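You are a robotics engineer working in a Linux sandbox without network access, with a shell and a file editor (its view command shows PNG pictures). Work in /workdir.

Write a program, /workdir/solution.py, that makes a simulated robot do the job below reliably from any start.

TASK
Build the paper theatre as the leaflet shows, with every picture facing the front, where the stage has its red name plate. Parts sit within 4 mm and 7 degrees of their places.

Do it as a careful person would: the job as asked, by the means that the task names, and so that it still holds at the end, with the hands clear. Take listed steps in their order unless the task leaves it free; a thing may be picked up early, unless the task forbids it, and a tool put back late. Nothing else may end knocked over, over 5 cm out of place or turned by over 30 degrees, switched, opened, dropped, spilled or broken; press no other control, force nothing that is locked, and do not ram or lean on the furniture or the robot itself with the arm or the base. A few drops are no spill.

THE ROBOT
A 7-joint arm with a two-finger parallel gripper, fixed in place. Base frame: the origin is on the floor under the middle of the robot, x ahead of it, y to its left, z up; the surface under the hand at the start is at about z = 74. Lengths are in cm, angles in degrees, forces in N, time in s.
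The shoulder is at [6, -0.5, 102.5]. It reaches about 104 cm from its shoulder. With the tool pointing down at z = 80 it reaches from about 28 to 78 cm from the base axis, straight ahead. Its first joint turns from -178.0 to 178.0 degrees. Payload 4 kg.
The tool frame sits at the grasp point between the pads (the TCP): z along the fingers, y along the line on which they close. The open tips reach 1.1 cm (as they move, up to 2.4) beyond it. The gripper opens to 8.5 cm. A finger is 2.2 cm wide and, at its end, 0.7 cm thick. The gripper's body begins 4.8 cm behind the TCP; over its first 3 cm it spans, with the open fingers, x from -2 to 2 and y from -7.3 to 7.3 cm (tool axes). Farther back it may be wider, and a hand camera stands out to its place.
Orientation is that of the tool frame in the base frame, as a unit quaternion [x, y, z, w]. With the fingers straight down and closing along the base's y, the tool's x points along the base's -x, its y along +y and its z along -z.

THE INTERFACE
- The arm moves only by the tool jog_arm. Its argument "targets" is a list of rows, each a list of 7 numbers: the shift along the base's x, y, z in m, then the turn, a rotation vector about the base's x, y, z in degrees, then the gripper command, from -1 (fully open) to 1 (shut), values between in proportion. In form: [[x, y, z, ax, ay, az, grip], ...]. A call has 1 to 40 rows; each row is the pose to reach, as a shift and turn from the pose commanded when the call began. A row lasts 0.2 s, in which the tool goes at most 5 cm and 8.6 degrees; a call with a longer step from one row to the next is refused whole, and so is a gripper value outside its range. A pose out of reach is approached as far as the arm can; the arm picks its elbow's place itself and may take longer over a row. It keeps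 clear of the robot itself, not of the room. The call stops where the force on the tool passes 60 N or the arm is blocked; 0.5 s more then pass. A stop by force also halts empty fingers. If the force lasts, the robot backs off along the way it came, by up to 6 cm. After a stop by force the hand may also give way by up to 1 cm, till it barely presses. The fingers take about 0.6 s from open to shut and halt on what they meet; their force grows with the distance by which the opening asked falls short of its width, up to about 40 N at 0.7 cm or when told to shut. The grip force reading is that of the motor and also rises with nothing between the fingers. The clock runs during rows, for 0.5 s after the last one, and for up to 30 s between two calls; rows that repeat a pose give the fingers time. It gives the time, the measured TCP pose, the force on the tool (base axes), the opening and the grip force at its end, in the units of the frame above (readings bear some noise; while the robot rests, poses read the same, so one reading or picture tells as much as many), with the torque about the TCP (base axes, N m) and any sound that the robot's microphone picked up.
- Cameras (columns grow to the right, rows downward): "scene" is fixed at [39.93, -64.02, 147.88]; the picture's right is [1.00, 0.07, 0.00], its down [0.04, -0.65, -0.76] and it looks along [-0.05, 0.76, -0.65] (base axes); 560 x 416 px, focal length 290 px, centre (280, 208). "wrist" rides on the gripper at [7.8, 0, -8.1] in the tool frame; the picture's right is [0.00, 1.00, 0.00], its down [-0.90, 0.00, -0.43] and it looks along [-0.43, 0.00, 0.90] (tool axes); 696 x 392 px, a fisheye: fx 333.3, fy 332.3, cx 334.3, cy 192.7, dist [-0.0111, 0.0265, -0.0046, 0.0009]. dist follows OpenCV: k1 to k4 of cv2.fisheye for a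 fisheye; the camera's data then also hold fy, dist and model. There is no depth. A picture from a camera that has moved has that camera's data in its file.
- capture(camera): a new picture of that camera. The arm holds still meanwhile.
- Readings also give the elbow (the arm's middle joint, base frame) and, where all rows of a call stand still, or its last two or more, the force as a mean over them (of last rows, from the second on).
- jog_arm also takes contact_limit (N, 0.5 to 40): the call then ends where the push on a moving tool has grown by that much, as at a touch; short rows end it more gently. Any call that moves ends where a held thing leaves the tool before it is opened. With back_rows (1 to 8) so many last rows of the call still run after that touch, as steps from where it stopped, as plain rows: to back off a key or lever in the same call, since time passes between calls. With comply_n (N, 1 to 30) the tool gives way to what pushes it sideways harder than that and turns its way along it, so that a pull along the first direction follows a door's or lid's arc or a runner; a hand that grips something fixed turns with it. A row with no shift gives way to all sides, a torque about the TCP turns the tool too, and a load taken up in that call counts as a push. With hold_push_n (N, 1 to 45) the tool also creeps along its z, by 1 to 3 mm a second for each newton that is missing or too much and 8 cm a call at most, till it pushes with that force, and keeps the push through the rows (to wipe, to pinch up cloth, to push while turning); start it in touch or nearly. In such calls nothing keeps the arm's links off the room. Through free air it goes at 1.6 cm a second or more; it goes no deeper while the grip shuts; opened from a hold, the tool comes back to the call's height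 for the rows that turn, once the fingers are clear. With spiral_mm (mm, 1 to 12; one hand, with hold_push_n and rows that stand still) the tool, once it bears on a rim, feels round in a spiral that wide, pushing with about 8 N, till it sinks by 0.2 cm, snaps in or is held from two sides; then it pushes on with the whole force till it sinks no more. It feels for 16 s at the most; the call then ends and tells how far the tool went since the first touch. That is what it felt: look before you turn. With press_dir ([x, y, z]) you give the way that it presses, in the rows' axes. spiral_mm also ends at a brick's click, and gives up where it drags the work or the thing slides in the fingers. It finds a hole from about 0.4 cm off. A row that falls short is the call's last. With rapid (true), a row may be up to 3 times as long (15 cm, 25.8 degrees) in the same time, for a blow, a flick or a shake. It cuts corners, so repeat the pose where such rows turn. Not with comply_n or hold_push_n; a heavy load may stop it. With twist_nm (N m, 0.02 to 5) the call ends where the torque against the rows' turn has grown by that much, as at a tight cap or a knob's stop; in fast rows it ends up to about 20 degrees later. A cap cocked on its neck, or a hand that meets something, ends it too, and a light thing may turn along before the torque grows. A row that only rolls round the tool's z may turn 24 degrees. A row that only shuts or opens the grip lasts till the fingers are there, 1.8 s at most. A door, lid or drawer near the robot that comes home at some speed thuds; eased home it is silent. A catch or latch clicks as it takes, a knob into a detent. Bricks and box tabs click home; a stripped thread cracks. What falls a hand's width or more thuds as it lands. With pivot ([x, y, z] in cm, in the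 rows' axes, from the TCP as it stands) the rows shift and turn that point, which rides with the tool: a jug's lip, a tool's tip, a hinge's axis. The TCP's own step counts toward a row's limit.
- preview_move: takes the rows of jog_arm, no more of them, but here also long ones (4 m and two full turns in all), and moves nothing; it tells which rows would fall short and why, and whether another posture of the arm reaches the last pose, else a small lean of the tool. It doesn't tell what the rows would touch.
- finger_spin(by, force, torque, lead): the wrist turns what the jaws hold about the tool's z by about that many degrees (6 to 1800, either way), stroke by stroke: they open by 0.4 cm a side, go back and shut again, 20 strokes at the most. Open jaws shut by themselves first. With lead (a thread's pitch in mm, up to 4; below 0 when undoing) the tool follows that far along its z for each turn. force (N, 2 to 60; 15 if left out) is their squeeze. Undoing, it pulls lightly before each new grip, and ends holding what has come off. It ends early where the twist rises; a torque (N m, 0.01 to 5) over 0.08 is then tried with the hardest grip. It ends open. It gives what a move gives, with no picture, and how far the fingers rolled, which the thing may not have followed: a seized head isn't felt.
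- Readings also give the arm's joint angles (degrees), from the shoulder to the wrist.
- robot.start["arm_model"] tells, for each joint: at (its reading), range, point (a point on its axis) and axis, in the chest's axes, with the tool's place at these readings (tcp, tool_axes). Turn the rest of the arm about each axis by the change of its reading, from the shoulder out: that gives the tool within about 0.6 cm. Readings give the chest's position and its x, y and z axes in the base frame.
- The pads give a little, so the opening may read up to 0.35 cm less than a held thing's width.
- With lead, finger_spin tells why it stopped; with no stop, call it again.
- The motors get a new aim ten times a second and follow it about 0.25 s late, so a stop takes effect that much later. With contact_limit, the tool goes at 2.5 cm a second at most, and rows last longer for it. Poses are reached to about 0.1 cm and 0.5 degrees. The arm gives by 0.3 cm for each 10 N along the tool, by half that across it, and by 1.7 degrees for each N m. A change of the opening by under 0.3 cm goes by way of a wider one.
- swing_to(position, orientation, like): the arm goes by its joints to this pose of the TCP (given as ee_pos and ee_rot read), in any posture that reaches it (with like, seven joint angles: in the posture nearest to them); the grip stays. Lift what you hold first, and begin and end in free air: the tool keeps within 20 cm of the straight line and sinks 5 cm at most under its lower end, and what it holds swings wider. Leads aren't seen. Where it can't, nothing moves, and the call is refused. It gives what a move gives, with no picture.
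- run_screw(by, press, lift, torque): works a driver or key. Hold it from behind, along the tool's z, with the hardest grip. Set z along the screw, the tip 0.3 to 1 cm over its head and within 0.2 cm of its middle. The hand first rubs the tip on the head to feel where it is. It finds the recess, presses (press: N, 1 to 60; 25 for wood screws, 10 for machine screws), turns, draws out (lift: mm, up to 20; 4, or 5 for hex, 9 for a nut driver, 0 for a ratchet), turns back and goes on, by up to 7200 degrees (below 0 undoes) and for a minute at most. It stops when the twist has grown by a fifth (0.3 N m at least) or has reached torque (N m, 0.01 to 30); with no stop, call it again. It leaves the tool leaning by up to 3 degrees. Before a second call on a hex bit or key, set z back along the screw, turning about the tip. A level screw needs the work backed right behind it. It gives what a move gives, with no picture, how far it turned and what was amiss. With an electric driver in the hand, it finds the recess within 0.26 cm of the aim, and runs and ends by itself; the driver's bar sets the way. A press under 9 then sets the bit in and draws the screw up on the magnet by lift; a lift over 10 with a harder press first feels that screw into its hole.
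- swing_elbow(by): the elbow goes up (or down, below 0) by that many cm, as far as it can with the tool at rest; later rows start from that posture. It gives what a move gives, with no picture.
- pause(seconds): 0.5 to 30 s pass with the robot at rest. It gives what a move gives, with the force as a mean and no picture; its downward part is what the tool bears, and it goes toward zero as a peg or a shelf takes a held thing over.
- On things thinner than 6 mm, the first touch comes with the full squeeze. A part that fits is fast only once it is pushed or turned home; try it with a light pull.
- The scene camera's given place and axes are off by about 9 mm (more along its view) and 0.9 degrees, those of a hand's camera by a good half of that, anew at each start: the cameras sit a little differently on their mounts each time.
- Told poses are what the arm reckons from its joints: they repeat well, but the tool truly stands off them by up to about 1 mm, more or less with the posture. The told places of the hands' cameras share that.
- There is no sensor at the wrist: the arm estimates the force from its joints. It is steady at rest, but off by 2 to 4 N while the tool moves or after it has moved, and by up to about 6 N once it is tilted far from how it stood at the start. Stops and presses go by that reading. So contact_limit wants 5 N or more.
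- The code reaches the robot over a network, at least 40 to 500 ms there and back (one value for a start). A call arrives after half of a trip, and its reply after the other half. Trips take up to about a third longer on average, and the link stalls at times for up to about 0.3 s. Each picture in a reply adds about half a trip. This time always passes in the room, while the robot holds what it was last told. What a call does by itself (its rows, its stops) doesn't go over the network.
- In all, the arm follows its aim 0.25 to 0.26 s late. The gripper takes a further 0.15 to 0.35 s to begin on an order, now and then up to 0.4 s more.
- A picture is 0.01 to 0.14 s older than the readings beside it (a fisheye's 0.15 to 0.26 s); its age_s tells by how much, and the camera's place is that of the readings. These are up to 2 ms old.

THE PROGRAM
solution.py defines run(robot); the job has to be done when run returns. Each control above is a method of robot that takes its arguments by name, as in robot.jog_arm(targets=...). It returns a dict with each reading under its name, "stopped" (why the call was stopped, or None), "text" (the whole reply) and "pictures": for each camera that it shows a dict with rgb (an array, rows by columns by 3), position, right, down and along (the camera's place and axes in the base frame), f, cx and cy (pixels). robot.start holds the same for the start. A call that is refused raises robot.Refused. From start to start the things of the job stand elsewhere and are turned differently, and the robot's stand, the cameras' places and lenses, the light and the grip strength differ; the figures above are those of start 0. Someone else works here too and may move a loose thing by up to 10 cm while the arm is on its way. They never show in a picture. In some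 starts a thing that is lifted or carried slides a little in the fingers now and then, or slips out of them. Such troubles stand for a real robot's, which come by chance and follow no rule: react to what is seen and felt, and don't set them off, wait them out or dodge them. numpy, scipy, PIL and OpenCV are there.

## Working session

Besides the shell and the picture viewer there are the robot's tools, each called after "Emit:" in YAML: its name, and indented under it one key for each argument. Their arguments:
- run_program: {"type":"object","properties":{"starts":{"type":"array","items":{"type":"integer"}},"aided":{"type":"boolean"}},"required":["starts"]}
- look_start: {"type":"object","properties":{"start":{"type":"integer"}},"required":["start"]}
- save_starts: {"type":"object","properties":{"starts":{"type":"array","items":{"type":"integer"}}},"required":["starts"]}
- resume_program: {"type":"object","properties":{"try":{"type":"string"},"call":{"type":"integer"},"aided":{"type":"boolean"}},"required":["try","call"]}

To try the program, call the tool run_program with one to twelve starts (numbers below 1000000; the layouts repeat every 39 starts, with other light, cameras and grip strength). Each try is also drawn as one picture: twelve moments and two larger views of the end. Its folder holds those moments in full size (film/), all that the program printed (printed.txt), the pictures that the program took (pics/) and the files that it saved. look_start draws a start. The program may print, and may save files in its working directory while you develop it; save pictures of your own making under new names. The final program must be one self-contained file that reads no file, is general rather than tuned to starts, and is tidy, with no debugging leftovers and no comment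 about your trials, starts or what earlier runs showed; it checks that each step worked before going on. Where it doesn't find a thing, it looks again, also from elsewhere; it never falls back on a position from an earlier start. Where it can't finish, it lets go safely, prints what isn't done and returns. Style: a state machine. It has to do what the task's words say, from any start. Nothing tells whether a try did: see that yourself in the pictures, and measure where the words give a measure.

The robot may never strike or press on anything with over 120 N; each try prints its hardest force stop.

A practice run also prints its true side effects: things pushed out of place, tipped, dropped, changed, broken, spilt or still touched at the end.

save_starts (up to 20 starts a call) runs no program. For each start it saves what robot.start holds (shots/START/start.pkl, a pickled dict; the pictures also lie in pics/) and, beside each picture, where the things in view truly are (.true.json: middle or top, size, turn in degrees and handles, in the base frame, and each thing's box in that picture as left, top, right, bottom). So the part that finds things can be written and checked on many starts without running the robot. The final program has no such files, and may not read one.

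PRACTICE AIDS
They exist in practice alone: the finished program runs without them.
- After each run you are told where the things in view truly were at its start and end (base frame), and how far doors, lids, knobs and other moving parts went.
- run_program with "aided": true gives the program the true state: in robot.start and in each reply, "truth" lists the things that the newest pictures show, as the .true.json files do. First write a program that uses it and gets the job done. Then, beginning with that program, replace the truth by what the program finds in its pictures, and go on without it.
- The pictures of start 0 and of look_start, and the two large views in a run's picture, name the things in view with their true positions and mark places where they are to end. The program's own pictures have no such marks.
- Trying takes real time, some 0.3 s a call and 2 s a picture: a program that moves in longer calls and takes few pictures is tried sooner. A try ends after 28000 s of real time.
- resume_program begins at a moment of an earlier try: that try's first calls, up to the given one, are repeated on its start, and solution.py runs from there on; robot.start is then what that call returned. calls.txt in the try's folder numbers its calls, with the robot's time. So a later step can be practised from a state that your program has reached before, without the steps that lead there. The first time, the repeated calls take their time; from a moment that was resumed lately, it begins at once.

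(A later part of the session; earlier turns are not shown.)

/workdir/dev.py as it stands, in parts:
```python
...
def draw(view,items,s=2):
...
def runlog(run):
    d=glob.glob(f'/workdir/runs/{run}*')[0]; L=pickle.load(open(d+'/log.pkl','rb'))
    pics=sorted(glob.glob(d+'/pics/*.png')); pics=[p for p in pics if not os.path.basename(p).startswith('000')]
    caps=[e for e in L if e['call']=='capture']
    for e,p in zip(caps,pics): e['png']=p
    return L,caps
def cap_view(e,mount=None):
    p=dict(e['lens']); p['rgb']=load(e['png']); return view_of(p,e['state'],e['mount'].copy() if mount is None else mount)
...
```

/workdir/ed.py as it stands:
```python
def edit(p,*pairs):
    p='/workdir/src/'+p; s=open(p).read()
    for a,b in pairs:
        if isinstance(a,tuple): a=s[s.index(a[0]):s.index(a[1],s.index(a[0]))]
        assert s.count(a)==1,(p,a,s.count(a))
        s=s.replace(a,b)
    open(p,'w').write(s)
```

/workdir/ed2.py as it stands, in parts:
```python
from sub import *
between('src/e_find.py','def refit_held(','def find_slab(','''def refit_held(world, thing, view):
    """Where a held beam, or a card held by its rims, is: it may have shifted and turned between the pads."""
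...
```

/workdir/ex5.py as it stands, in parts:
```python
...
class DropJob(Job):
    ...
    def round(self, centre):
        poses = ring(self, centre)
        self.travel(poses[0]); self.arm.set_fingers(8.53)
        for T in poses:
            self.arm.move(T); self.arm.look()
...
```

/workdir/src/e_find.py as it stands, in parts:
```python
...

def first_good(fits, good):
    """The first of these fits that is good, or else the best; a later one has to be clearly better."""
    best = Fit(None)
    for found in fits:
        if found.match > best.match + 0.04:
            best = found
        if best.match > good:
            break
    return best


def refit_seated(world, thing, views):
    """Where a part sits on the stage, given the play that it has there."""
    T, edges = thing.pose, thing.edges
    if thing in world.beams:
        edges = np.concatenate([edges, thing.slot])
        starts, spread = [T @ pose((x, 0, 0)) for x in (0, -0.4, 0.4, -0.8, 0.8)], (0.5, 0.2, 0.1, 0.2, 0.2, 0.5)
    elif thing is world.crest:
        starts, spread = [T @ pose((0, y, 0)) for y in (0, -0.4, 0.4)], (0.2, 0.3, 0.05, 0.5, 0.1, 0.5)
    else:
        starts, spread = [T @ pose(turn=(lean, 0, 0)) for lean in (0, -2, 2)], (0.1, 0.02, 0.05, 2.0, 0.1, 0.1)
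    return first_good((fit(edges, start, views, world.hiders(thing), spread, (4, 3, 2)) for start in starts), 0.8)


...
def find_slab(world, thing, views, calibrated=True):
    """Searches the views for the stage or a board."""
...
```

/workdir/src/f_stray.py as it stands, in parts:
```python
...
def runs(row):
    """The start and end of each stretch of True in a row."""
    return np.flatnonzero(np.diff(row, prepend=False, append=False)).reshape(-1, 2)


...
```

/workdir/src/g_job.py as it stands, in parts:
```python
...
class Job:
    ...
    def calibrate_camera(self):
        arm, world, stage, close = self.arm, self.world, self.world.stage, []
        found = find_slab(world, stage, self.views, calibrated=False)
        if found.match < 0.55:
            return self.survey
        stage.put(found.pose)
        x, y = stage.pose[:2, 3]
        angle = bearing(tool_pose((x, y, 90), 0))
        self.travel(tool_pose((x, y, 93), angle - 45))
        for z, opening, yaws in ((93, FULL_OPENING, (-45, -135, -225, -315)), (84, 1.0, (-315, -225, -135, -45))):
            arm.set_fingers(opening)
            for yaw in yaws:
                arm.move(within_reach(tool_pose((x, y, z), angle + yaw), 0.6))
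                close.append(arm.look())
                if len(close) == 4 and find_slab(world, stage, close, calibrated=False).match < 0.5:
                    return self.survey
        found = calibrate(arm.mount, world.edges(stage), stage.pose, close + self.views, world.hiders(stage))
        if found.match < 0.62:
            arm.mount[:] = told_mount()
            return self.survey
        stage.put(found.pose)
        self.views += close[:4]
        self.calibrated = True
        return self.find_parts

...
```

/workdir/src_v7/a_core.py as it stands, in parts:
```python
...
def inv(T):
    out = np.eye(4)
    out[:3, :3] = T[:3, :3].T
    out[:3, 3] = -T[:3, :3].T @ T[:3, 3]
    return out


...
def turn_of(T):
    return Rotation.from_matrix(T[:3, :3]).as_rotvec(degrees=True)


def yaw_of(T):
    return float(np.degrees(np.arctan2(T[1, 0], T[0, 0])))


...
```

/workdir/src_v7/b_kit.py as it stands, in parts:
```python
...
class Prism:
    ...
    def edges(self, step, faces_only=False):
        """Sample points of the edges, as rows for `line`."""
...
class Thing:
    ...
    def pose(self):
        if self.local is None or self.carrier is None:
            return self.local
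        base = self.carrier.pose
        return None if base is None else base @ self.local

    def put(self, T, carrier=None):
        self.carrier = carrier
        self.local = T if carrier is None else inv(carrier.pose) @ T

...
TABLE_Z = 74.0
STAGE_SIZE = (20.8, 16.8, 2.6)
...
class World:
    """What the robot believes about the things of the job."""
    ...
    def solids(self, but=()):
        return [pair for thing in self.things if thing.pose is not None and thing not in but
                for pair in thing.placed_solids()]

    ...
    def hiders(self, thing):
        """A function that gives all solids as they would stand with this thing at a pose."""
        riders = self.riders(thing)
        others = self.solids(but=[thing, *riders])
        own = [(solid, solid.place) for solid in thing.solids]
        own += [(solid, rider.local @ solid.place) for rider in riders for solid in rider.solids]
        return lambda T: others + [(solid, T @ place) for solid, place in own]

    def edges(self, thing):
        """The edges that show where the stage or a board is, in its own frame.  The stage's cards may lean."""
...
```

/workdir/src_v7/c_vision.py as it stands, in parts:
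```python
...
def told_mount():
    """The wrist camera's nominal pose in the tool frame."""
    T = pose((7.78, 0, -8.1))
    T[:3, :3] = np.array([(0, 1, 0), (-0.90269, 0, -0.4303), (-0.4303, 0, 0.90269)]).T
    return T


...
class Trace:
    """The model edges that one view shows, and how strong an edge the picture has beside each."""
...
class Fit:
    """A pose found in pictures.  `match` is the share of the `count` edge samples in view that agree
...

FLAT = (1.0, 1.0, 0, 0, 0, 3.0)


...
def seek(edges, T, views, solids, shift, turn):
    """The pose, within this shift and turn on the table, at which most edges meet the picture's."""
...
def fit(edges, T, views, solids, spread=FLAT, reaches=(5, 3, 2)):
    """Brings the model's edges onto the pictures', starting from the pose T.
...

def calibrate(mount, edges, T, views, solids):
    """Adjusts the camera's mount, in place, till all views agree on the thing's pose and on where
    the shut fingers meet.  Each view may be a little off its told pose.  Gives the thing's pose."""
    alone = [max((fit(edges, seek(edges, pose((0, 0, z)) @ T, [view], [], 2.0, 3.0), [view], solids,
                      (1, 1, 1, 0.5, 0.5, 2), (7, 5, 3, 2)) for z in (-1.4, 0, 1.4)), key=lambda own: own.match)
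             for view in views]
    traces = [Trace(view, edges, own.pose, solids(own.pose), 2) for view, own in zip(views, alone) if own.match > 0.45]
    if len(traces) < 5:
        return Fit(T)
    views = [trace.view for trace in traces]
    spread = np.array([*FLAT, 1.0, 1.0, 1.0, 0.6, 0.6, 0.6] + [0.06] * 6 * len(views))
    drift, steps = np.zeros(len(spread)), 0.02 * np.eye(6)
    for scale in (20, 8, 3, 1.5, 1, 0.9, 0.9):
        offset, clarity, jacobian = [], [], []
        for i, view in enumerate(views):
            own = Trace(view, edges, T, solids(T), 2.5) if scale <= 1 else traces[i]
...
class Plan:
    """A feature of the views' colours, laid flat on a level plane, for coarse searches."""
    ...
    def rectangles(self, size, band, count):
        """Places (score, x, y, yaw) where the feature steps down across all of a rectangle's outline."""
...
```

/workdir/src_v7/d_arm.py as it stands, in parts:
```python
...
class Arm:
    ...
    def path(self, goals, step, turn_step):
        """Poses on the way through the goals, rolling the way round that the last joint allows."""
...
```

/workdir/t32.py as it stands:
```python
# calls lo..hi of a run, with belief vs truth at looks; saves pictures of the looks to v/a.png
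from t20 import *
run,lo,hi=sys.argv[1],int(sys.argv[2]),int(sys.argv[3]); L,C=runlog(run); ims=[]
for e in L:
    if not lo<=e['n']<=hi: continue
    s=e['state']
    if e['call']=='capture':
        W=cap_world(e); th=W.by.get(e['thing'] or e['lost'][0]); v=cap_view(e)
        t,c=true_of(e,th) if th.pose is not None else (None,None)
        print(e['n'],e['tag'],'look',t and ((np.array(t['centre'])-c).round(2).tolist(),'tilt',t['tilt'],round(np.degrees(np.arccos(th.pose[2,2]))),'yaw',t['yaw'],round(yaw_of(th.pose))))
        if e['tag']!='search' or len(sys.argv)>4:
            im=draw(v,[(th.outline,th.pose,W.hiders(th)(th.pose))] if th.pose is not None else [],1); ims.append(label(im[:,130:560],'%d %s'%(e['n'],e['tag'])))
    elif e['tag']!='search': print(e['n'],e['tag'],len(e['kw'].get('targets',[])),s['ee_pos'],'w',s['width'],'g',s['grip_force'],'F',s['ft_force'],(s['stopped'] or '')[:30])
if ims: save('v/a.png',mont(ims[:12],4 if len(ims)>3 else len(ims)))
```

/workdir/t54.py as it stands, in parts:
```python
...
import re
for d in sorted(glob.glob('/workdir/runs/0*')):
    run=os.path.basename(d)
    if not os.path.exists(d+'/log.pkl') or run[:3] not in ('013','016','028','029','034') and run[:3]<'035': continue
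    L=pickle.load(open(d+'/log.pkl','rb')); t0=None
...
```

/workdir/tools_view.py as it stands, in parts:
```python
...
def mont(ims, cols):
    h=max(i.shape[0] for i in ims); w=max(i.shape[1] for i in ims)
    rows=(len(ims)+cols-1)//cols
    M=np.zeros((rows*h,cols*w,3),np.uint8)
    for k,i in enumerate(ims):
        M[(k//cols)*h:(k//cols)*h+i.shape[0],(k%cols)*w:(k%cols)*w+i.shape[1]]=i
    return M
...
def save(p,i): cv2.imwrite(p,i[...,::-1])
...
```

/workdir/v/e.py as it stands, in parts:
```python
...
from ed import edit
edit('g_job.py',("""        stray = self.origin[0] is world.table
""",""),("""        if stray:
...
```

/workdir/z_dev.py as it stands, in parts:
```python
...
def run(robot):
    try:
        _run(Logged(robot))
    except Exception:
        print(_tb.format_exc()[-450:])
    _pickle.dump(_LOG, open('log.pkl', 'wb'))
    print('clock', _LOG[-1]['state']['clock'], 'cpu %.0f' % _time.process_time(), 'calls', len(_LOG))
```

Emit:
run_program:
  starts: [177,178,179,180,181,182]
  aided: true

```text
start 177: the program ran to its end; ended at 327 s after 144 calls; force stops 0; side effects: none; picture: runs/035_start177/film.png
truly, at the start (base frame, cm): theatre stage middle [61.1, 14.7, 75.3], turned -95.0 degrees; fountain figure middle [46.3, 44.6, 78.2], turned -87.0 degrees; armchair figure middle [46.0, 51.0, 78.0], turned -87.0 degrees; flower urn figure middle [52.3, 45.0, 78.0], turned -87.0 degrees; dancer figure middle [52.0, 51.3, 78.7], turned -87.0 degrees; footlight strip middle [58.1, 48.4, 76.7], turned -87.0 degrees; garden backdrop middle [66.2, -11.1, 81.2], turned -92.0 degrees; tree wing middle [53.0, -5.5, 81.0], turned -92.0 degrees; tree wing middle [52.6, -15.6, 81.0], turned -92.0 degrees; column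 wing middle [46.3, -4.6, 81.0], turned -92.0 degrees; column wing middle [45.8, -16.0, 81.0], turned -92.0 degrees; stage arch middle [59.4, -10.8, 81.2], turned -92.0 degrees; roof beam middle [51.7, 38.4, 75.9], turned -87.0 degrees; roof beam middle [43.2, 28.8, 75.7], turned 151.0 degrees; roof crest middle [64.8, 44.6, 77.2], turned -87.0 degrees; figure board middle [54.9, 44.1, 74.9], turned -87.0 degrees
truly, at the end (base frame, cm): theatre stage middle [61.1, 14.7, 75.3], turned -95.0 degrees; fountain figure middle [46.3, 44.6, 78.2], turned -87.0 degrees; armchair figure middle [46.0, 51.0, 78.0], turned -87.0 degrees; flower urn figure middle [52.3, 45.0, 78.0], turned -87.0 degrees; dancer figure middle [52.0, 51.3, 78.7], turned -87.0 degrees; footlight strip middle [58.1, 48.4, 76.7], turned -87.0 degrees; garden backdrop middle [66.2, -11.1, 81.2], turned -92.0 degrees; tree wing middle [53.0, -5.5, 81.0], turned -92.0 degrees; tree wing middle [52.6, -15.6, 81.0], turned -92.0 degrees; column wing middle [46.3, -4.6, 81.0], turned -92.0 degrees; column wing middle [45.8, -16.0, 81.0], turned -92.0 degrees; stage arch middle [59.4, -10.8, 81.2], turned -92.0 degrees; roof beam middle [51.7, 38.4, 75.9], turned -87.0 degrees; roof beam middle [43.2, 28.8, 75.7], turned 151.0 degrees; roof crest middle [64.8, 44.6, 77.2], turned -87.0 degrees; scenery board middle [56.2, -10.7, 74.9], turned -92.0 degrees
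<23 calibrate_camera>survey ><48 calibrate_camera>survey ><71 calibrate_camera>survey ><94 calibrate_camera>survey ><119 calibrate_camera>survey >Stopped: could not find all the parts. Not in place: fountain, armchair, flower urn, footlights, dancer, backdrop, left tree, right tree, left column, right column, arch, crest, first beam, second beam.
clock 327.1 cpu 43 calls 144

start 178: the program ran to its end; ended at 1190 s after 582 calls; force stops 0; side effects: none; picture: runs/035_start178/film.png
truly, at the start (base frame, cm): theatre stage middle [61.0, 1.3, 75.3], turned -175.0 degrees; fountain figure middle [53.3, 28.9, 78.2], turned -90.0 degrees; armchair figure middle [53.3, 35.3, 78.0], turned -90.0 degrees; flower urn figure middle [59.3, 28.9, 78.0], turned -90.0 degrees; dancer figure middle [59.3, 35.2, 78.7], turned -90.0 degrees; footlight strip middle [65.3, 32.0, 76.7], turned -90.0 degrees; garden backdrop middle [71.2, -22.9, 81.2], turned -82.0 degrees; tree wing middle [57.1, -19.8, 81.0], turned -82.0 degrees; tree wing middle [58.6, -29.9, 81.0], turned -82.0 degrees; column wing middle [50.3, -20.1, 81.0], turned -82.0 degrees; column wing middle [51.9, -31.4, 81.0], turned -82.0 degrees; stage arch middle [64.4, -23.9, 81.2], turned -82.0 degrees; roof beam middle [58.2, 22.3, 75.9], turned -90.0 degrees; roof beam middle [58.2, 17.9, 75.9], turned -90.0 degrees; roof crest middle [71.8, 27.8, 77.2], turned -90.0 degrees; figure board middle [61.8, 27.8, 74.9], turned -90.0 degrees
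truly, at the end (base frame, cm): theatre stage middle [61.0, 1.3, 75.3], turned -175.0 degrees; armchair figure middle [63.7, 0.1, 78.4], turned -176.0 degrees; flower urn figure middle [58.6, -0.4, 78.4], turned -175.0 degrees; dancer figure middle [60.9, 2.9, 79.2], turned -176.0 degrees; footlight strip middle [60.5, 8.4, 77.1], turned -175.0 degrees; garden backdrop middle [61.6, -5.7, 81.6], turned -175.0 degrees; tree wing middle [68.1, -2.4, 81.4], turned -175.0 degrees; tree wing middle [54.7, -3.4, 81.4], turned -176.0 degrees; column wing middle [68.4, 0.5, 81.4], turned -175.0 degrees; column wing middle [53.9, -0.7, 81.4], turned -175.0 degrees; stage arch middle [60.7, 5.7, 81.6], turned -175.0 degrees; roof beam middle [69.3, 0.7, 87.7], turned -175.0 degrees; roof beam middle [53.0, -0.7, 87.7], turned -176.0 degrees; roof crest middle [60.8, 4.3, 89.7], turned -175.0 degrees

DROP dancer 131 s{seat rim c4}sOK 
DROP backdrop 252 s{seat  c2}sOK 
DROP right column 376 s{sce  c14}s{seat  c0}<446 miss right col>sOK The theatre is built.
clock 1189.4 cpu 228 calls 582

start 179: the program ran to its end; ended at 1511 s after 828 calls; force stops 0; side effects: none; picture: runs/035_start179/film.png
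truly, at the start (base frame, cm): theatre stage middle [63.7, 9.4, 75.3], turned -83.0 degrees; fountain figure middle [53.5, 37.1, 78.2], turned -94.0 degrees; armchair figure middle [54.0, 43.5, 78.0], turned -94.0 degrees; flower urn figure middle [59.5, 36.7, 78.0], turned -94.0 degrees; dancer figure middle [59.9, 43.1, 78.7], turned -94.0 degrees; footlight strip middle [65.7, 39.4, 76.7], turned -94.0 degrees; garden backdrop middle [71.0, -16.0, 81.2], turned -90.0 degrees; tree wing middle [57.6, -10.9, 81.0], turned -90.0 degrees; tree wing middle [57.6, -21.1, 81.0], turned -90.0 degrees; column wing middle [50.8, -10.3, 81.0], turned -90.0 degrees; column wing middle [50.8, -21.7, 81.0], turned -90.0 degrees; stage arch middle [64.2, -16.0, 81.2], turned -90.0 degrees; roof beam middle [46.6, 23.6, 75.1], turned 0.0 degrees; roof beam middle [59.0, 28.1, 75.9], turned 77.0 degrees; roof crest middle [71.9, 34.8, 77.2], turned -94.0 degrees; figure board middle [61.9, 35.5, 74.9], turned -94.0 degrees
truly, at the end (base frame, cm): theatre stage middle [63.7, 9.3, 75.3], turned -83.0 degrees; fountain figure middle [67.9, 9.8, 78.7], turned -83.0 degrees; armchair figure middle [64.8, 12.1, 78.4], turned -83.0 degrees; flower urn figure middle [65.4, 7.0, 78.4], turned -83.0 degrees; dancer figure middle [62.1, 9.2, 79.2], turned -83.0 degrees; footlight strip middle [56.6, 8.4, 77.1], turned -83.0 degrees; garden backdrop middle [70.4, 10.2, 81.6], turned -83.0 degrees; tree wing middle [66.8, 16.5, 81.4], turned -83.0 degrees; tree wing middle [68.6, 3.2, 81.4], turned -83.0 degrees; column wing middle [64.0, 16.7, 81.4], turned -83.0 degrees; column wing middle [65.9, 2.2, 81.4], turned -83.0 degrees; stage arch middle [59.1, 8.8, 81.6], turned -83.0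 degrees; roof beam middle [63.5, 17.7, 87.7], turned -83.0 degrees; roof beam middle [59.3, 28.0, 75.9], turned 77.0 degrees; roof crest middle [71.6, 34.9, 77.2], turned -93.0 degrees

DROP left column 220 s{fig rim c16}<258 miss left colu>mmmmmmmmmmmmmmmmm<378 note_miss>put_back left colu><382 put_back>lower_back left colu>s{fig rim c15}<422 miss left colu>mms{seat  c1}sOK 
DROP arch 527 s{tab rim c26}s{sce rim c16}s{seat  c0}sOK <728 miss second be>mmmmmmm<792 note_miss>put_back second be><794 put_back>lower_back second be>sStopped: could not pick up the second beam. Not in place: crest, second beam.
clock 1510.8 cpu 189 calls 828

start 180: the program ran to its end; ended at 1069 s after 471 calls; force stops 0; side effects: none; picture: runs/035_start180/film.png
truly, at the start (base frame, cm): theatre stage middle [52.9, 14.0, 75.3], turned -92.0 degrees; fountain figure middle [47.2, 40.0, 78.2], turned -90.0 degrees; armchair figure middle [47.1, 46.4, 78.0], turned -90.0 degrees; flower urn figure middle [53.2, 40.0, 78.0], turned -90.0 degrees; dancer figure middle [53.1, 46.4, 78.7], turned -90.0 degrees; footlight strip middle [59.1, 43.3, 76.7], turned -90.0 degrees; garden backdrop middle [63.9, -10.5, 81.2], turned -90.0 degrees; tree wing middle [50.5, -5.3, 81.0], turned -90.0 degrees; tree wing middle [50.4, -15.5, 81.0], turned -90.0 degrees; column wing middle [43.7, -4.6, 81.0], turned -90.0 degrees; column wing middle [43.6, -16.0, 81.0], turned -90.0 degrees; stage arch middle [57.0, -10.4, 81.2], turned -90.0 degrees; roof beam middle [64.5, 55.8, 75.1], turned 93.0 degrees; roof beam middle [43.6, 51.5, 75.8], turned 175.0 degrees; roof crest middle [65.7, 39.1, 77.2], turned -90.0 degrees; figure board middle [55.7, 39.0, 74.9], turned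 -90.0 degrees
truly, at the end (base frame, cm): theatre stage middle [52.9, 14.0, 75.3], turned -92.0 degrees; fountain figure middle [57.1, 13.9, 78.7], turned -92.0 degrees; flower urn figure middle [54.2, 17.1, 79.7], turned -91.0 degrees; dancer figure middle [51.3, 14.1, 79.2], turned -92.0 degrees; footlight strip middle [45.7, 14.3, 77.1], turned -92.0 degrees; garden backdrop middle [59.9, 13.8, 81.6], turned -92.0 degrees; tree wing middle [57.3, 20.7, 81.4], turned -92.0 degrees; tree wing middle [56.9, 7.2, 81.4], turned -92.0 degrees; column wing middle [54.5, 21.3, 81.4], turned -92.0 degrees; column wing middle [54.0, 6.7, 81.4], turned -92.0 degrees; stage arch middle [48.5, 14.1, 81.6], turned -92.0 degrees; roof beam middle [64.5, 55.8, 75.1], turned 92.0 degrees; roof beam middle [43.6, 51.4, 75.8], turned 175.0 degrees; roof crest middle [65.7, 39.1, 77.2], turned -90.0 degrees; figure board middle [55.7, 39.0, 74.9], turned -90.0 degrees
<32 calibrate_camera>survey >
DROP flower urn 112 sFAIL rings <361 lift>lower_back first bea>s<392 lift>lower_back first bea>s<443 lift>lower_back first bea>sStopped: could not pick up the first beam. Not in place: crest, first beam, second beam.
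clock 1068.4 cpu 186 calls 471

start 181: the program ran to its end; ended at 1263 s after 720 calls; force stops 0; side effects: none; picture: runs/035_start181/film.png
truly, at the start (base frame, cm): theatre stage middle [56.2, -1.1, 75.3], turned -90.0 degrees; fountain figure middle [47.0, 26.0, 78.2], turned -89.0 degrees; armchair figure middle [46.9, 32.4, 78.0], turned -89.0 degrees; flower urn figure middle [53.0, 26.1, 78.0], turned -89.0 degrees; dancer figure middle [52.9, 32.5, 78.7], turned -89.0 degrees; footlight strip middle [58.9, 29.4, 76.7], turned -89.0 degrees; garden backdrop middle [66.9, -25.4, 81.2], turned -88.0 degrees; tree wing middle [53.3, -20.7, 81.0], turned -88.0 degrees; tree wing middle [53.6, -30.9, 81.0], turned -88.0 degrees; column wing middle [46.5, -20.3, 81.0], turned -88.0 degrees; column wing middle [46.9, -31.7, 81.0], turned -88.0 degrees; stage arch middle [60.0, -25.6, 81.2], turned -88.0 degrees; roof beam middle [44.8, 19.0, 75.9], turned 117.0 degrees; roof beam middle [47.4, 10.7, 74.6], turned -118.0 degrees; roof crest middle [65.5, 25.3, 77.2], turned -89.0 degrees; scenery board middle [56.9, -25.7, 74.9], turned -88.0 degrees
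truly, at the end (base frame, cm): theatre stage middle [56.2, -1.1, 75.3], turned -90.0 degrees; armchair figure middle [57.6, 1.5, 78.4], turned -90.0 degrees; flower urn figure middle [57.7, -3.7, 78.4], turned -90.0 degrees; dancer figure middle [54.5, -1.2, 79.2], turned -90.0 degrees; footlight strip middle [49.0, -1.1, 77.1], turned -90.0 degrees; garden backdrop middle [63.4, -1.1, 81.6], turned -90.0 degrees; tree wing middle [60.4, 5.6, 81.4], turned -90.0 degrees; tree wing middle [60.6, -7.9, 81.4], turned -91.0 degrees; column wing middle [57.6, 6.1, 81.4], turned -89.0 degrees; column wing middle [57.6, -8.5, 81.4], turned -91.0 degrees; stage arch middle [53.5, -0.6, 82.9], turned -93.0 degrees; roof beam middle [57.9, -9.0, 88.3], turned -93.0 degrees; roof beam middle [58.7, 7.4, 88.8], turned -93.0 degrees; roof crest middle [60.1, -1.5, 84.6], turned -162.0 degrees; leaflet middle [84.3, -1.8, 87.3], turned -95.0 degrees
[198 carry right tre LEFT]s
DROP right column 266 s{tab rim c25}s{sce rim c14}s{seat  c0}sOK <446 lift>lower_back first bea>s
DROP second beam 538 s{seat  c3}OK 
DROP crest 588 s{fig rim c22}<625 miss crest>mms{sce rim c22}[690 carry crest LEFT]s<700 search>retreat crest>s<702 search>retreat crest>s<704 search>retreat crest>s<706 search>retreat crest>s<708 search>retreat crest>s<710 search>retreat crest>s<712 search>retreat crest>s<714 search>retreat crest>s<716 search>retreat crest>s<718 search>retreat crest>sThe hand could not be taken clear.
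Stopped: could not move freely. Not in place: crest.
clock 1263.3 cpu 259 calls 720

start 182: the program ran to its end; ended at 2477 s after 1172 calls; force stops 1, the hardest at 70 N; side effects: none; picture: runs/035_start182/film.png
truly, at the start (base frame, cm): theatre stage middle [61.1, 13.6, 75.3], turned -90.0 degrees; fountain figure middle [53.2, 41.4, 78.2], turned -93.0 degrees; armchair figure middle [53.5, 47.8, 78.0], turned -93.0 degrees; flower urn figure middle [59.2, 41.2, 78.0], turned -93.0 degrees; dancer figure middle [59.5, 47.5, 78.7], turned -93.0 degrees; footlight strip middle [65.3, 44.0, 76.7], turned -93.0 degrees; garden backdrop middle [71.0, -11.0, 81.2], turned -90.0 degrees; tree wing middle [57.6, -5.9, 81.0], turned -90.0 degrees; tree wing middle [57.6, -16.1, 81.0], turned -90.0 degrees; column wing middle [50.8, -5.3, 81.0], turned -90.0 degrees; column wing middle [50.8, -16.7, 81.0], turned -90.0 degrees; stage arch middle [64.2, -11.0, 81.2], turned -90.0 degrees; roof beam middle [57.8, 34.7, 75.9], turned -93.0 degrees; roof beam middle [57.6, 30.3, 75.9], turned -93.0 degrees; roof crest middle [71.6, 39.5, 77.2], turned -93.0 degrees; scenery board middle [61.0, -11.0, 74.9], turned -90.0 degrees
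truly, at the end (base frame, cm): theatre stage middle [61.1, 13.6, 75.3], turned -90.0 degrees; fountain figure middle [65.3, 13.6, 78.7], turned -91.0 degrees; armchair figure middle [62.5, 16.1, 78.4], turned -90.0 degrees; flower urn figure middle [62.5, 11.0, 78.4], turned -90.0 degrees; dancer figure middle [59.7, 13.6, 79.2], turned -90.0 degrees; footlight strip middle [53.9, 13.6, 77.1], turned -90.0 degrees; garden backdrop middle [68.2, 13.6, 81.6], turned -90.0 degrees; tree wing middle [65.4, 20.2, 81.4], turned -90.0 degrees; tree wing middle [65.3, 6.8, 81.4], turned -90.0 degrees; column wing middle [62.4, 20.9, 81.4], turned -90.0 degrees; column wing middle [62.5, 6.3, 81.4], turned -90.0 degrees; stage arch middle [61.7, 27.7, 76.9], turned -158.0 degrees; roof beam middle [58.8, 34.8, 75.9], turned -93.0 degrees; roof beam middle [58.5, 30.4, 75.9], turned -93.0 degrees; roof crest middle [72.6, 39.5, 77.2], turned -93.0 degrees

DROP fountain 43 s{tab rim c28}s{fig rim c16}[103 lift fountain LEFT]s{fig rim c16}s{seat  c0}OK 
DROP armchair 188 s{seat  c7}s{seat  c7}s{seat  c8}s{seat  c9}s{sta  c16}s{fig rim c14}s{seat  c1}sOK [486 carry left tree LEFT]sss
DROP right column 614 s{tab rim c42}s{fig rim c15}[670 approach right col stopped in row 5: the force on the tool passed its limit at ]<671 approach>retreat right col>s{fig rim c15}{fig rim c15}<710 miss right col>mmms{seat  c2}sOK s<935 grip>retreat first bea>sStopped: could not find the first beam. Not in place: arch, crest, first beam, second beam.
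clock 2476.9 cpu 889 calls 1172
```

```bash
cd /workdir; export OMP_NUM_THREADS=1 OPENBLAS_NUM_THREADS=1; cat > t55.py <<'EOF'
from t20 import *
run=sys.argv[1]; L,C=runlog(run)
print([(e['n'],e['tag'][:3]) for e in C[:26]])
V=[cap_view(e) for e in C[:4]]; W=World(); f=find_slab(W,W.stage,V,calibrated=False); print(f.match,f.count,f.pose[:3,3],yaw_of(f.pose))
W.stage.put(f.pose); close=[cap_view(e) for e in C[4:8]]; g=find_slab(W,W.stage,close,calibrated=False); print(g.match,g.count,g.pose[:3,3],yaw_of(g.pose))
for s,x,y,yaw in Plan(close,TABLE_Z+2.6,woodiness).rectangles(STAGE_SIZE[:2],1.6,7): print('%.2f %.1f %.1f %.0f'%(s,x,y,yaw))
save('v/a.png',mont([draw(v,[(W.edges(W.stage),(f if i<4 else g).pose,W.hiders(W.stage)(f.pose))],1) for i,v in enumerate(V+close)],3))
EOF
timeout 300 python3 t55.py 035_start177
```

```text
[(6, 'sur'), (8, 'sur'), (10, 'sur'), (12, 'sur'), (16, 'cal'), (18, 'cal'), (20, 'cal'), (22, 'cal'), (29, 'sur'), (31, 'sur'), (33, 'sur'), (35, 'sur'), (37, 'sur'), (41, 'cal'), (43, 'cal'), (45, 'cal'), (47, 'cal'), (54, 'sur'), (56, 'sur'), (58, 'sur'), (60, 'sur'), (64, 'cal'), (66, 'cal'), (68, 'cal'), (70, 'cal'), (77, 'sur')]
0.9216671804143064 358 [61.469 14.68  74.   ] -95.89882814902975
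0.4567637446871605 275 [60.672 15.377 74.   ] -95.93349752937064
0.58 61.0 15.0 84
0.38 53.4 -7.0 88
0.34 56.6 38.6 4
0.32 57.8 -7.0 84
0.31 60.6 9.4 84
0.29 66.2 40.2 92
0.28 35.8 25.8 116
```

View /workdir/v/a.png

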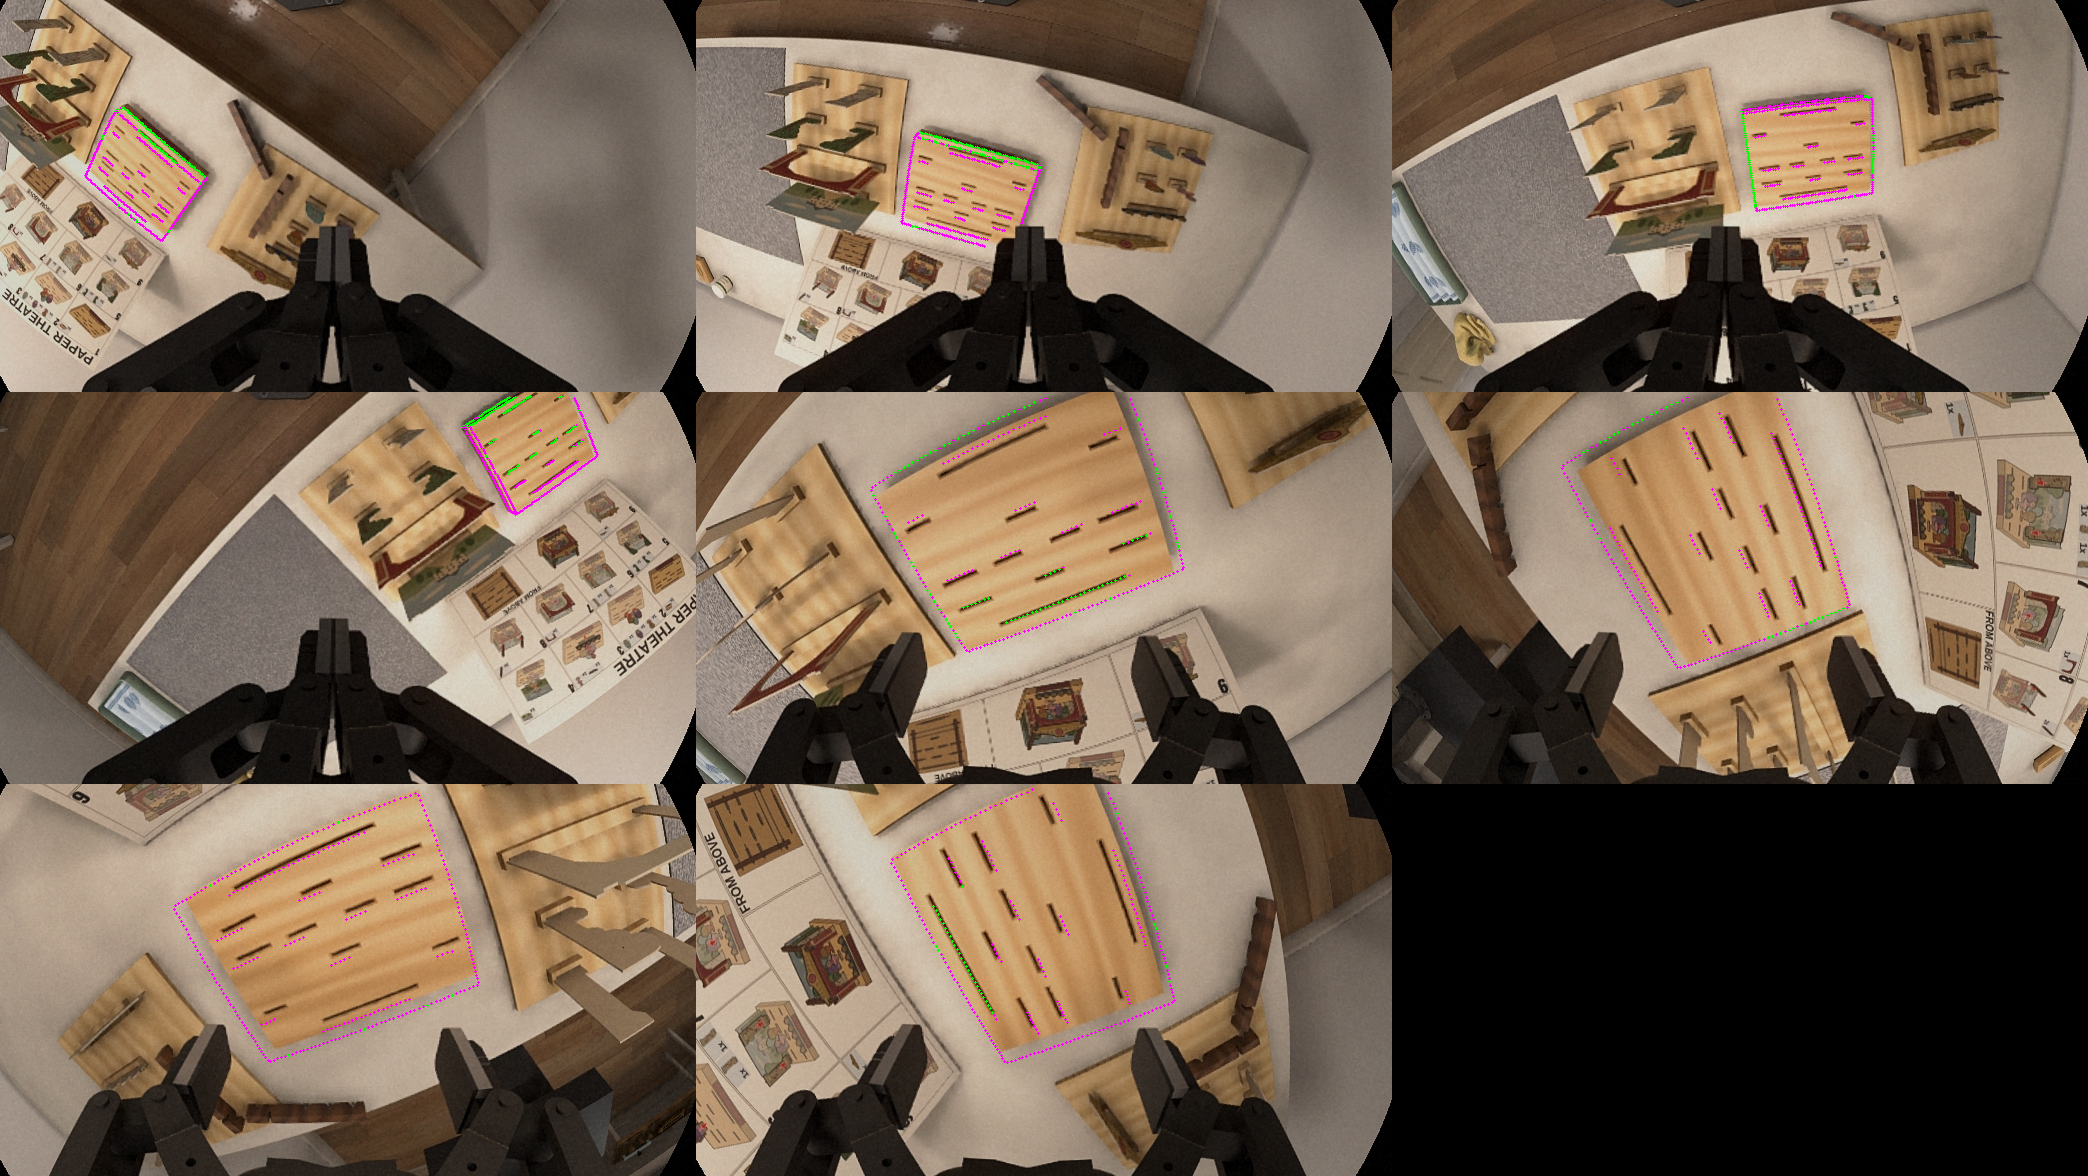

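```bash
cd /workdir; cat > /tmp/e3.py <<'EOF'
from ed import edit
edit('c_vision.py',
(('def calibrate(mount','    if len(traces) < 5'),'''def fit_alone(edges, T, view, solids):
    """A thing's pose as one view shows it, while the camera's mount may still be far off."""
    starts = (seek(edges, pose((0, 0, z)) @ T, [view], [], 2.5, 4.0) for z in (0, -1.2, 1.2, -2.4, 2.4, -3.6, 3.6))
    return first_good((fit(edges, start, [view], solids, (1, 1, 1, 1, 1, 2), (7, 5, 3, 2, 2)) for start in starts), 0.8)


def calibrate(mount, edges, T, views, solids):
    """Adjusts the camera's mount, in place, till all views agree on the thing's pose and on where
    the shut fingers meet.  Each view may be a little off its told pose.  Gives the thing's pose."""
    alone = [fit_alone(edges, T, view, solids) for view in views]
    traces = [Trace(view, edges, own.pose, solids(own.pose), 2) for view, own in zip(views, alone) if own.match > 0.55]
'''),
('''FLAT = (1.0, 1.0, 0, 0, 0, 3.0)
''','''def first_good(fits, good):
    """The first of these fits that is good, or else the best; a later one has to be clearly better."""
    best = Fit(None)
    for found in fits:
        if found.match > best.match + 0.04:
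            best = found
        if best.match > good:
            break
    return best


FLAT = (1.0, 1.0, 0, 0, 0, 3.0)
'''))
edit('e_find.py',(('def first_good','def refit_seated'),''))
edit('g_job.py',
('''find_slab(world, stage, close, calibrated=False).match < 0.5:''','''all(fit_alone(edges, stage.pose, view, solids).match < 0.55 for view in close[2:]):'''),
('''        x, y = stage.pose[:2, 3]
''','''        (x, y), edges, solids = stage.pose[:2, 3], world.edges(stage), world.hiders(stage)
'''),
('''calibrate(arm.mount, world.edges(stage), stage.pose, close + self.views, world.hiders(stage))''','''calibrate(arm.mount, edges, stage.pose, close + self.views, solids)'''))
EOF
python3 /tmp/e3.py; cat > t56.py <<'EOF'
# replay of the calibration of logged runs
from t20 import *
k=int(sys.argv[1]); runs=[os.path.basename(d) for pat in sys.argv[2:] for d in sorted(glob.glob('/workdir/runs/'+pat)) if os.path.exists(d+'/log.pkl')]
for run in runs[k::2]:
    L,C=runlog(run); mount=told_mount(); t0=time.process_time()
    V=[cap_view(e,mount) for e in C[:4]][::-1]; close=[cap_view(e,mount) for e in C[4:12] if e['tag']=='calibrate_camera']; W=World(); S=W.stage
    f=find_slab(W,S,V,calibrated=False); S.put(f.pose); edges,solids=W.edges(S),W.hiders(S)
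    al=[fit_alone(edges,S.pose,v,solids).match for v in close+V]
    g=calibrate(mount,edges,S.pose,close+V,solids); d=inv(told_mount())@mount; old=inv(C[-1]['mount'])@mount
    print(run[:3],run[9:],'%.2f'%f.match,''.join('%d'%min(9,a*10) for a in al),'%.2f'%g.match,d[:3,3].round(1),turn_of(d).round(1),'vs run %.2f %.2f'%(np.linalg.norm(old[:3,3]),np.linalg.norm(turn_of(old))),'cpu %.0f'%(time.process_time()-t0),flush=True)
EOF
export OMP_NUM_THREADS=1 OPENBLAS_NUM_THREADS=1; for k in 0 1; do timeout 550 python3 t56.py $k '035*' '034*' '029*' '028*' '016*' > v/t56_$k.txt 2>&1 & done; wait; cat v/t56_*.txt
```

```text
035 177 0.92 98899999 0.89 [ 0.   0.4 -1.3] [ 0.   0.  -0.7] vs run 1.39 0.75 cpu 4
035 179 0.87 887888888888 0.82 [0.3 0.5 1.2] [0.2 0.4 0.3] vs run 0.00 0.00 cpu 5
035 181 0.93 998995899999 0.90 [ 0.3 -0.1 -0.4] [0.3 0.3 0.2] vs run 0.00 0.00 cpu 4
034 168 0.92 886867869997 0.87 [ 0.6 -0.4  0.6] [-0.   0.1 -0.7] vs run 0.00 0.01 cpu 5
034 170 0.72 88688787 0.83 [-0.4  0.3  1. ] [0.3 0.2 0.1] vs run 0.05 0.30 cpu 4
034 172 0.86 655885888877 0.80 [ 0.2  0.5 -0.3] [-0.3  0.6 -0.4] vs run 0.01 0.02 cpu 8
034 174 0.88 988665899899 0.85 [-0.3  0.5 -0.7] [ 0.3 -0.1 -0. ] vs run 0.01 0.04 cpu 5
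034 176 0.93 999988899999 0.89 [-0.5  0.1 -0.1] [-0.6 -0.3  0.1] vs run 0.00 0.00 cpu 4
029 163 0.90 988885888899 0.87 [0.4 0.5 0.5] [-0.2  0.7 -0.1] vs run 0.01 0.01 cpu 5
029 165 0.89 998988899989 0.87 [-0.2 -0.5 -1.1] [-0.2 -0.2  0.5] vs run 0.00 0.01 cpu 4
029 167 0.77 985958887799 0.86 [ 0.2  0.3 -0.6] [ 0.5  0.3 -0. ] vs run 0.01 0.02 cpu 5
028 158 0.82 888888888988 0.84 [0.  0.4 0.1] [0.  0.8 0.7] vs run 0.00 0.00 cpu 3
028 160 0.93 988888899999 0.87 [-0.   0.  -0.5] [ 0.1  0.1 -0.1] vs run 0.01 0.01 cpu 3
028 162 0.89 888888888878 0.84 [-0.2  0.3  0.3] [-0.2  0.1 -0.2] vs run 0.01 0.03 cpu 4
016 116 0.74 988885898899 0.85 [-0.4  0.1  0.6] [-0.1  0.1  0.1] vs run 0.01 0.02 cpu 5
016 82 0.93 98889999 0.87 [-0.6  0.2 -0.8] [-0.3  0.1  0.1] vs run 0.04 0.12 cpu 3
016 93 0.93 988888989988 0.88 [-0.2  0.3 -0.1] [ 0.   0.3 -0.4] vs run 0.01 0.00 cpu 4
016 98 0.93 988888888999 0.88 [ 0.4 -0.  -0.5] [ 0.1  0.  -0.5] vs run 0.01 0.02 cpu 4
035 178 0.91 888888888999 0.86 [ 0.3 -0.1 -0.5] [0.4 0.  0.3] vs run 0.00 0.00 cpu 4
035 180 0.89 788775659899 0.83 [-0.3  0.3  0.6] [0.  0.5 0.1] vs run 0.07 0.14 cpu 6
035 182 0.93 998996999998 0.89 [-0.4  0.8  0.2] [ 0.1  0.1 -0. ] vs run 0.03 0.09 cpu 4
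034 169 0.91 988988899989 0.87 [ 0.2  0.3 -0.2] [-0.1 -0.3 -0.5] vs run 0.00 0.00 cpu 4
034 171 0.90 888888899899 0.87 [-0.1  0.2  1. ] [-0.2  0.2  0.2] vs run 0.00 0.00 cpu 4
034 173 0.94 794886899998 0.86 [-0.3  0.1 -0.5] [ 0.3 -0.5 -0.2] vs run 0.02 0.05 cpu 5
034 175 0.88 999988999999 0.89 [ 0.3  0.  -0. ] [ 0.2 -0.4 -0.3] vs run 0.00 0.00 cpu 3
029 158 0.83 888888888878 0.84 [0.  0.4 0.1] [0.  0.8 0.7] vs run 0.00 0.00 cpu 4
029 164 0.94 988898899989 0.87 [ 0.3  0.1 -0.1] [-0.2  0.1  0. ] vs run 0.00 0.00 cpu 4
029 166 0.90 888888899999 0.87 [-0.  -0.1 -0.3] [-0.1 -0.1 -0.2] vs run 0.00 0.00 cpu 3
028 157 0.94 988965899999 0.89 [-0.1  0.5  0.8] [-0.3  0.1  0.3] vs run 0.00 0.00 cpu 4
028 159 0.93 988686899999 0.89 [ 0.3  0.6 -0.4] [ 0.1  0.  -0. ] vs run 0.00 0.02 cpu 5
028 161 0.92 998988889999 0.89 [-0.4 -0.2 -0.7] [0.  0.1 0.3] vs run 0.01 0.02 cpu 4
016 106 0.87 898858580887 0.85 [ 0.4  0.3 -0.6] [-0.1 -0.1  0.2] vs run 0.02 0.12 cpu 4
016 80 0.72 888888868888 0.82 [-0.   0.3  0.5] [0.1 0.1 0.2] vs run 0.01 0.02 cpu 5
016 86 0.96 978994899988 0.87 [0.2 0.  0.8] [-0.1  0.3  0.4] vs run 0.01 0.01 cpu 4
016 95 0.94 996968899999 0.89 [-0.   0.1 -0.4] [-0.3  0.3 -0.1] vs run 0.01 0.01 cpu 4
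```

```bash
cd /workdir; export OMP_NUM_THREADS=1 OPENBLAS_NUM_THREADS=1; timeout 200 python3 t32.py 035_start179 706 745; python3 - <<'EOF'
from t20 import *
L,C=runlog('035_start179'); print([(e['n'],e['tag'][:4]) for e in L if e['n']>790])
EOF
```

```text
706 approach 1 [58.46, 28.1, 93.7] w 3.2 g 0.1 F [-0.4, -0.3, 0.7] 
707 approach look ([2.92, -0.7, 0.02], 'tilt', 0, 0, 'yaw', 77.0, 167)
708 approach 5 [61.37, 27.49, 93.68] w 3.2 g 0.2 F [-1.7, 0.8, 0.6] 
709 approach 1 [61.37, 27.49, 93.7] w 3.2 g 0.0 F [-1.6, 0.8, 0.3] 
710 approach look ([-0.05, -0.05, 0.05], 'tilt', 0, 0, 'yaw', 77.0, 167)
711 approach 6 [61.36, 27.51, 80.32] w 3.2 g 0.1 F [-1.1, 0.4, -0.4] 
712 approach look ([-0.03, -0.05, 0.05], 'tilt', 0, 0, 'yaw', 77.0, 167)
713 grip 12 [58.85, 28.0, 77.88] w 3.2 g 0.1 F [-1.1, 0.9, 1.9] 
714 grip 1 [58.92, 28.06, 77.94] w 1.22 g 35.9 F [-1.0, 1.6, 1.1] 
715 lift 6 [58.88, 28.06, 79.96] w 1.22 g 35.8 F [-0.1, 0.0, -0.9] 
716 lift look ([2.49, -0.53, -0.07], 'tilt', 0, 0, 'yaw', 77.0, 167)
717 carry 28 [63.44, 1.07, 94.39] w 1.22 g 36.5 F [-0.7, 1.5, 0.7] 
718 carry look ([-2.56, -0.31, -0.01], 'tilt', 0, 0, 'yaw', -83.0, 7)
719 carry 3 [63.34, 1.15, 93.61] w 1.22 g 35.7 F [-0.1, 0.1, 1.3] 
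720 align look ([-2.55, -0.28, -0.02], 'tilt', 1, 0, 'yaw', -83.0, 7)
721 align 6 [63.37, 0.99, 91.44] w 1.22 g 36.1 F [-1.1, 1.0, 1.1] 
722 align look ([-2.59, -0.31, 0.04], 'tilt', 0, 0, 'yaw', -83.0, 7)
723 align 2 [63.35, 1.14, 91.01] w 1.22 g 35.7 F [-1.6, 0.4, 0.8] 
724 align look ([-2.57, -0.36, -0.03], 'tilt', 0, 0, 'yaw', -83.0, 7)
725 insert 7 [63.53, 1.1, 90.47] w 1.22 g 36.0 F [-2.8, -0.7, 1.0] stopped in row 7: the force on
726 insert look ([-2.55, -0.32, 0.01], 'tilt', 5, 0, 'yaw', -83.0, 7)
727 gather 4 [63.93, 1.14, 90.48] w 1.22 g 35.3 F [-3.8, 0.0, 2.4] 
728 note_miss 6 [64.02, 1.14, 92.73] w 1.22 g 35.6 F [-1.3, 1.0, -0.7] 
729 align look ([-2.71, -0.26, 0.19], 'tilt', 5, 3, 'yaw', -83.0, 7)
730 align 4 [63.35, 1.11, 91.59] w 1.22 g 35.7 F [-0.2, 1.2, 1.9] 
731 align look ([-2.72, -0.37, 0.11], 'tilt', 3, 0, 'yaw', -83.0, 7)
732 align 2 [63.33, 1.1, 91.1] w 1.22 g 36.4 F [-0.1, 0.9, 1.8] 
733 align look ([-2.7, -0.36, 0.2], 'tilt', 3, 0, 'yaw', -83.0, 7)
734 insert 7 [63.42, 1.07, 90.32] w 1.22 g 35.6 F [-1.2, 0.2, 11.0] 
735 insert look ([-2.72, -0.3, 0.05], 'tilt', 6, 0, 'yaw', -83.0, 7)
736 gather 5 [62.75, 0.97, 90.28] w 1.22 g 35.5 F [0.7, 1.3, 9.3] 
737 note_miss 6 [62.58, 0.98, 91.93] w 1.22 g 36.1 F [-0.2, 0.4, -0.6] 
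738 align look ([-2.84, -0.32, 0.19], 'tilt', 6, 4, 'yaw', -83.0, 7)
739 align 2 [62.75, 0.95, 91.52] w 1.22 g 35.8 F [-0.7, -0.7, 0.5] 
740 align look ([-2.84, -0.33, 0.11], 'tilt', 3, 0, 'yaw', -83.0, 7)
741 align 2 [62.69, 1.06, 91.0] w 1.22 g 35.9 F [-0.1, 0.0, 1.9] 
742 align look ([-2.78, -0.34, 0.13], 'tilt', 3, 0, 'yaw', -83.0, 7)
743 insert 7 [62.77, 1.03, 90.23] w 1.22 g 36.5 F [-1.7, -0.1, 10.3] 
744 insert look ([-2.76, -0.31, 0.1], 'tilt', 6, 0, 'yaw', -83.0, 7)
745 gather 5 [63.41, 1.1, 90.24] w 1.22 g 35.8 F [-2.8, 1.1, 10.0] 
[(791, 'note'), (792, 'put_'), (793, 'put_'), (794, 'lowe'), (795, 'lowe'), (796, 'lowe'), (797, 'sear'), (798, 'sear'), (799, 'sear'), (800, 'sear'), (801, 'sear'), (802, 'sear'), (803, 'sear'), (804, 'sear'), (805, 'sear'), (806, 'sear'), (807, 'sear'), (808, 'sear'), (809, 'sear'), (810, 'sear'), (811, 'appr'), (812, 'appr'), (813, 'appr'), (814, 'appr'), (815, 'appr'), (816, 'appr'), (817, 'appr'), (818, 'appr'), (819, 'appr'), (820, 'appr'), (821, 'appr'), (822, 'appr'), (823, 'appr'), (824, 'appr'), (825, 'appr'), (826, 'fini'), (827, 'fini'), (828, 'fini')]
```

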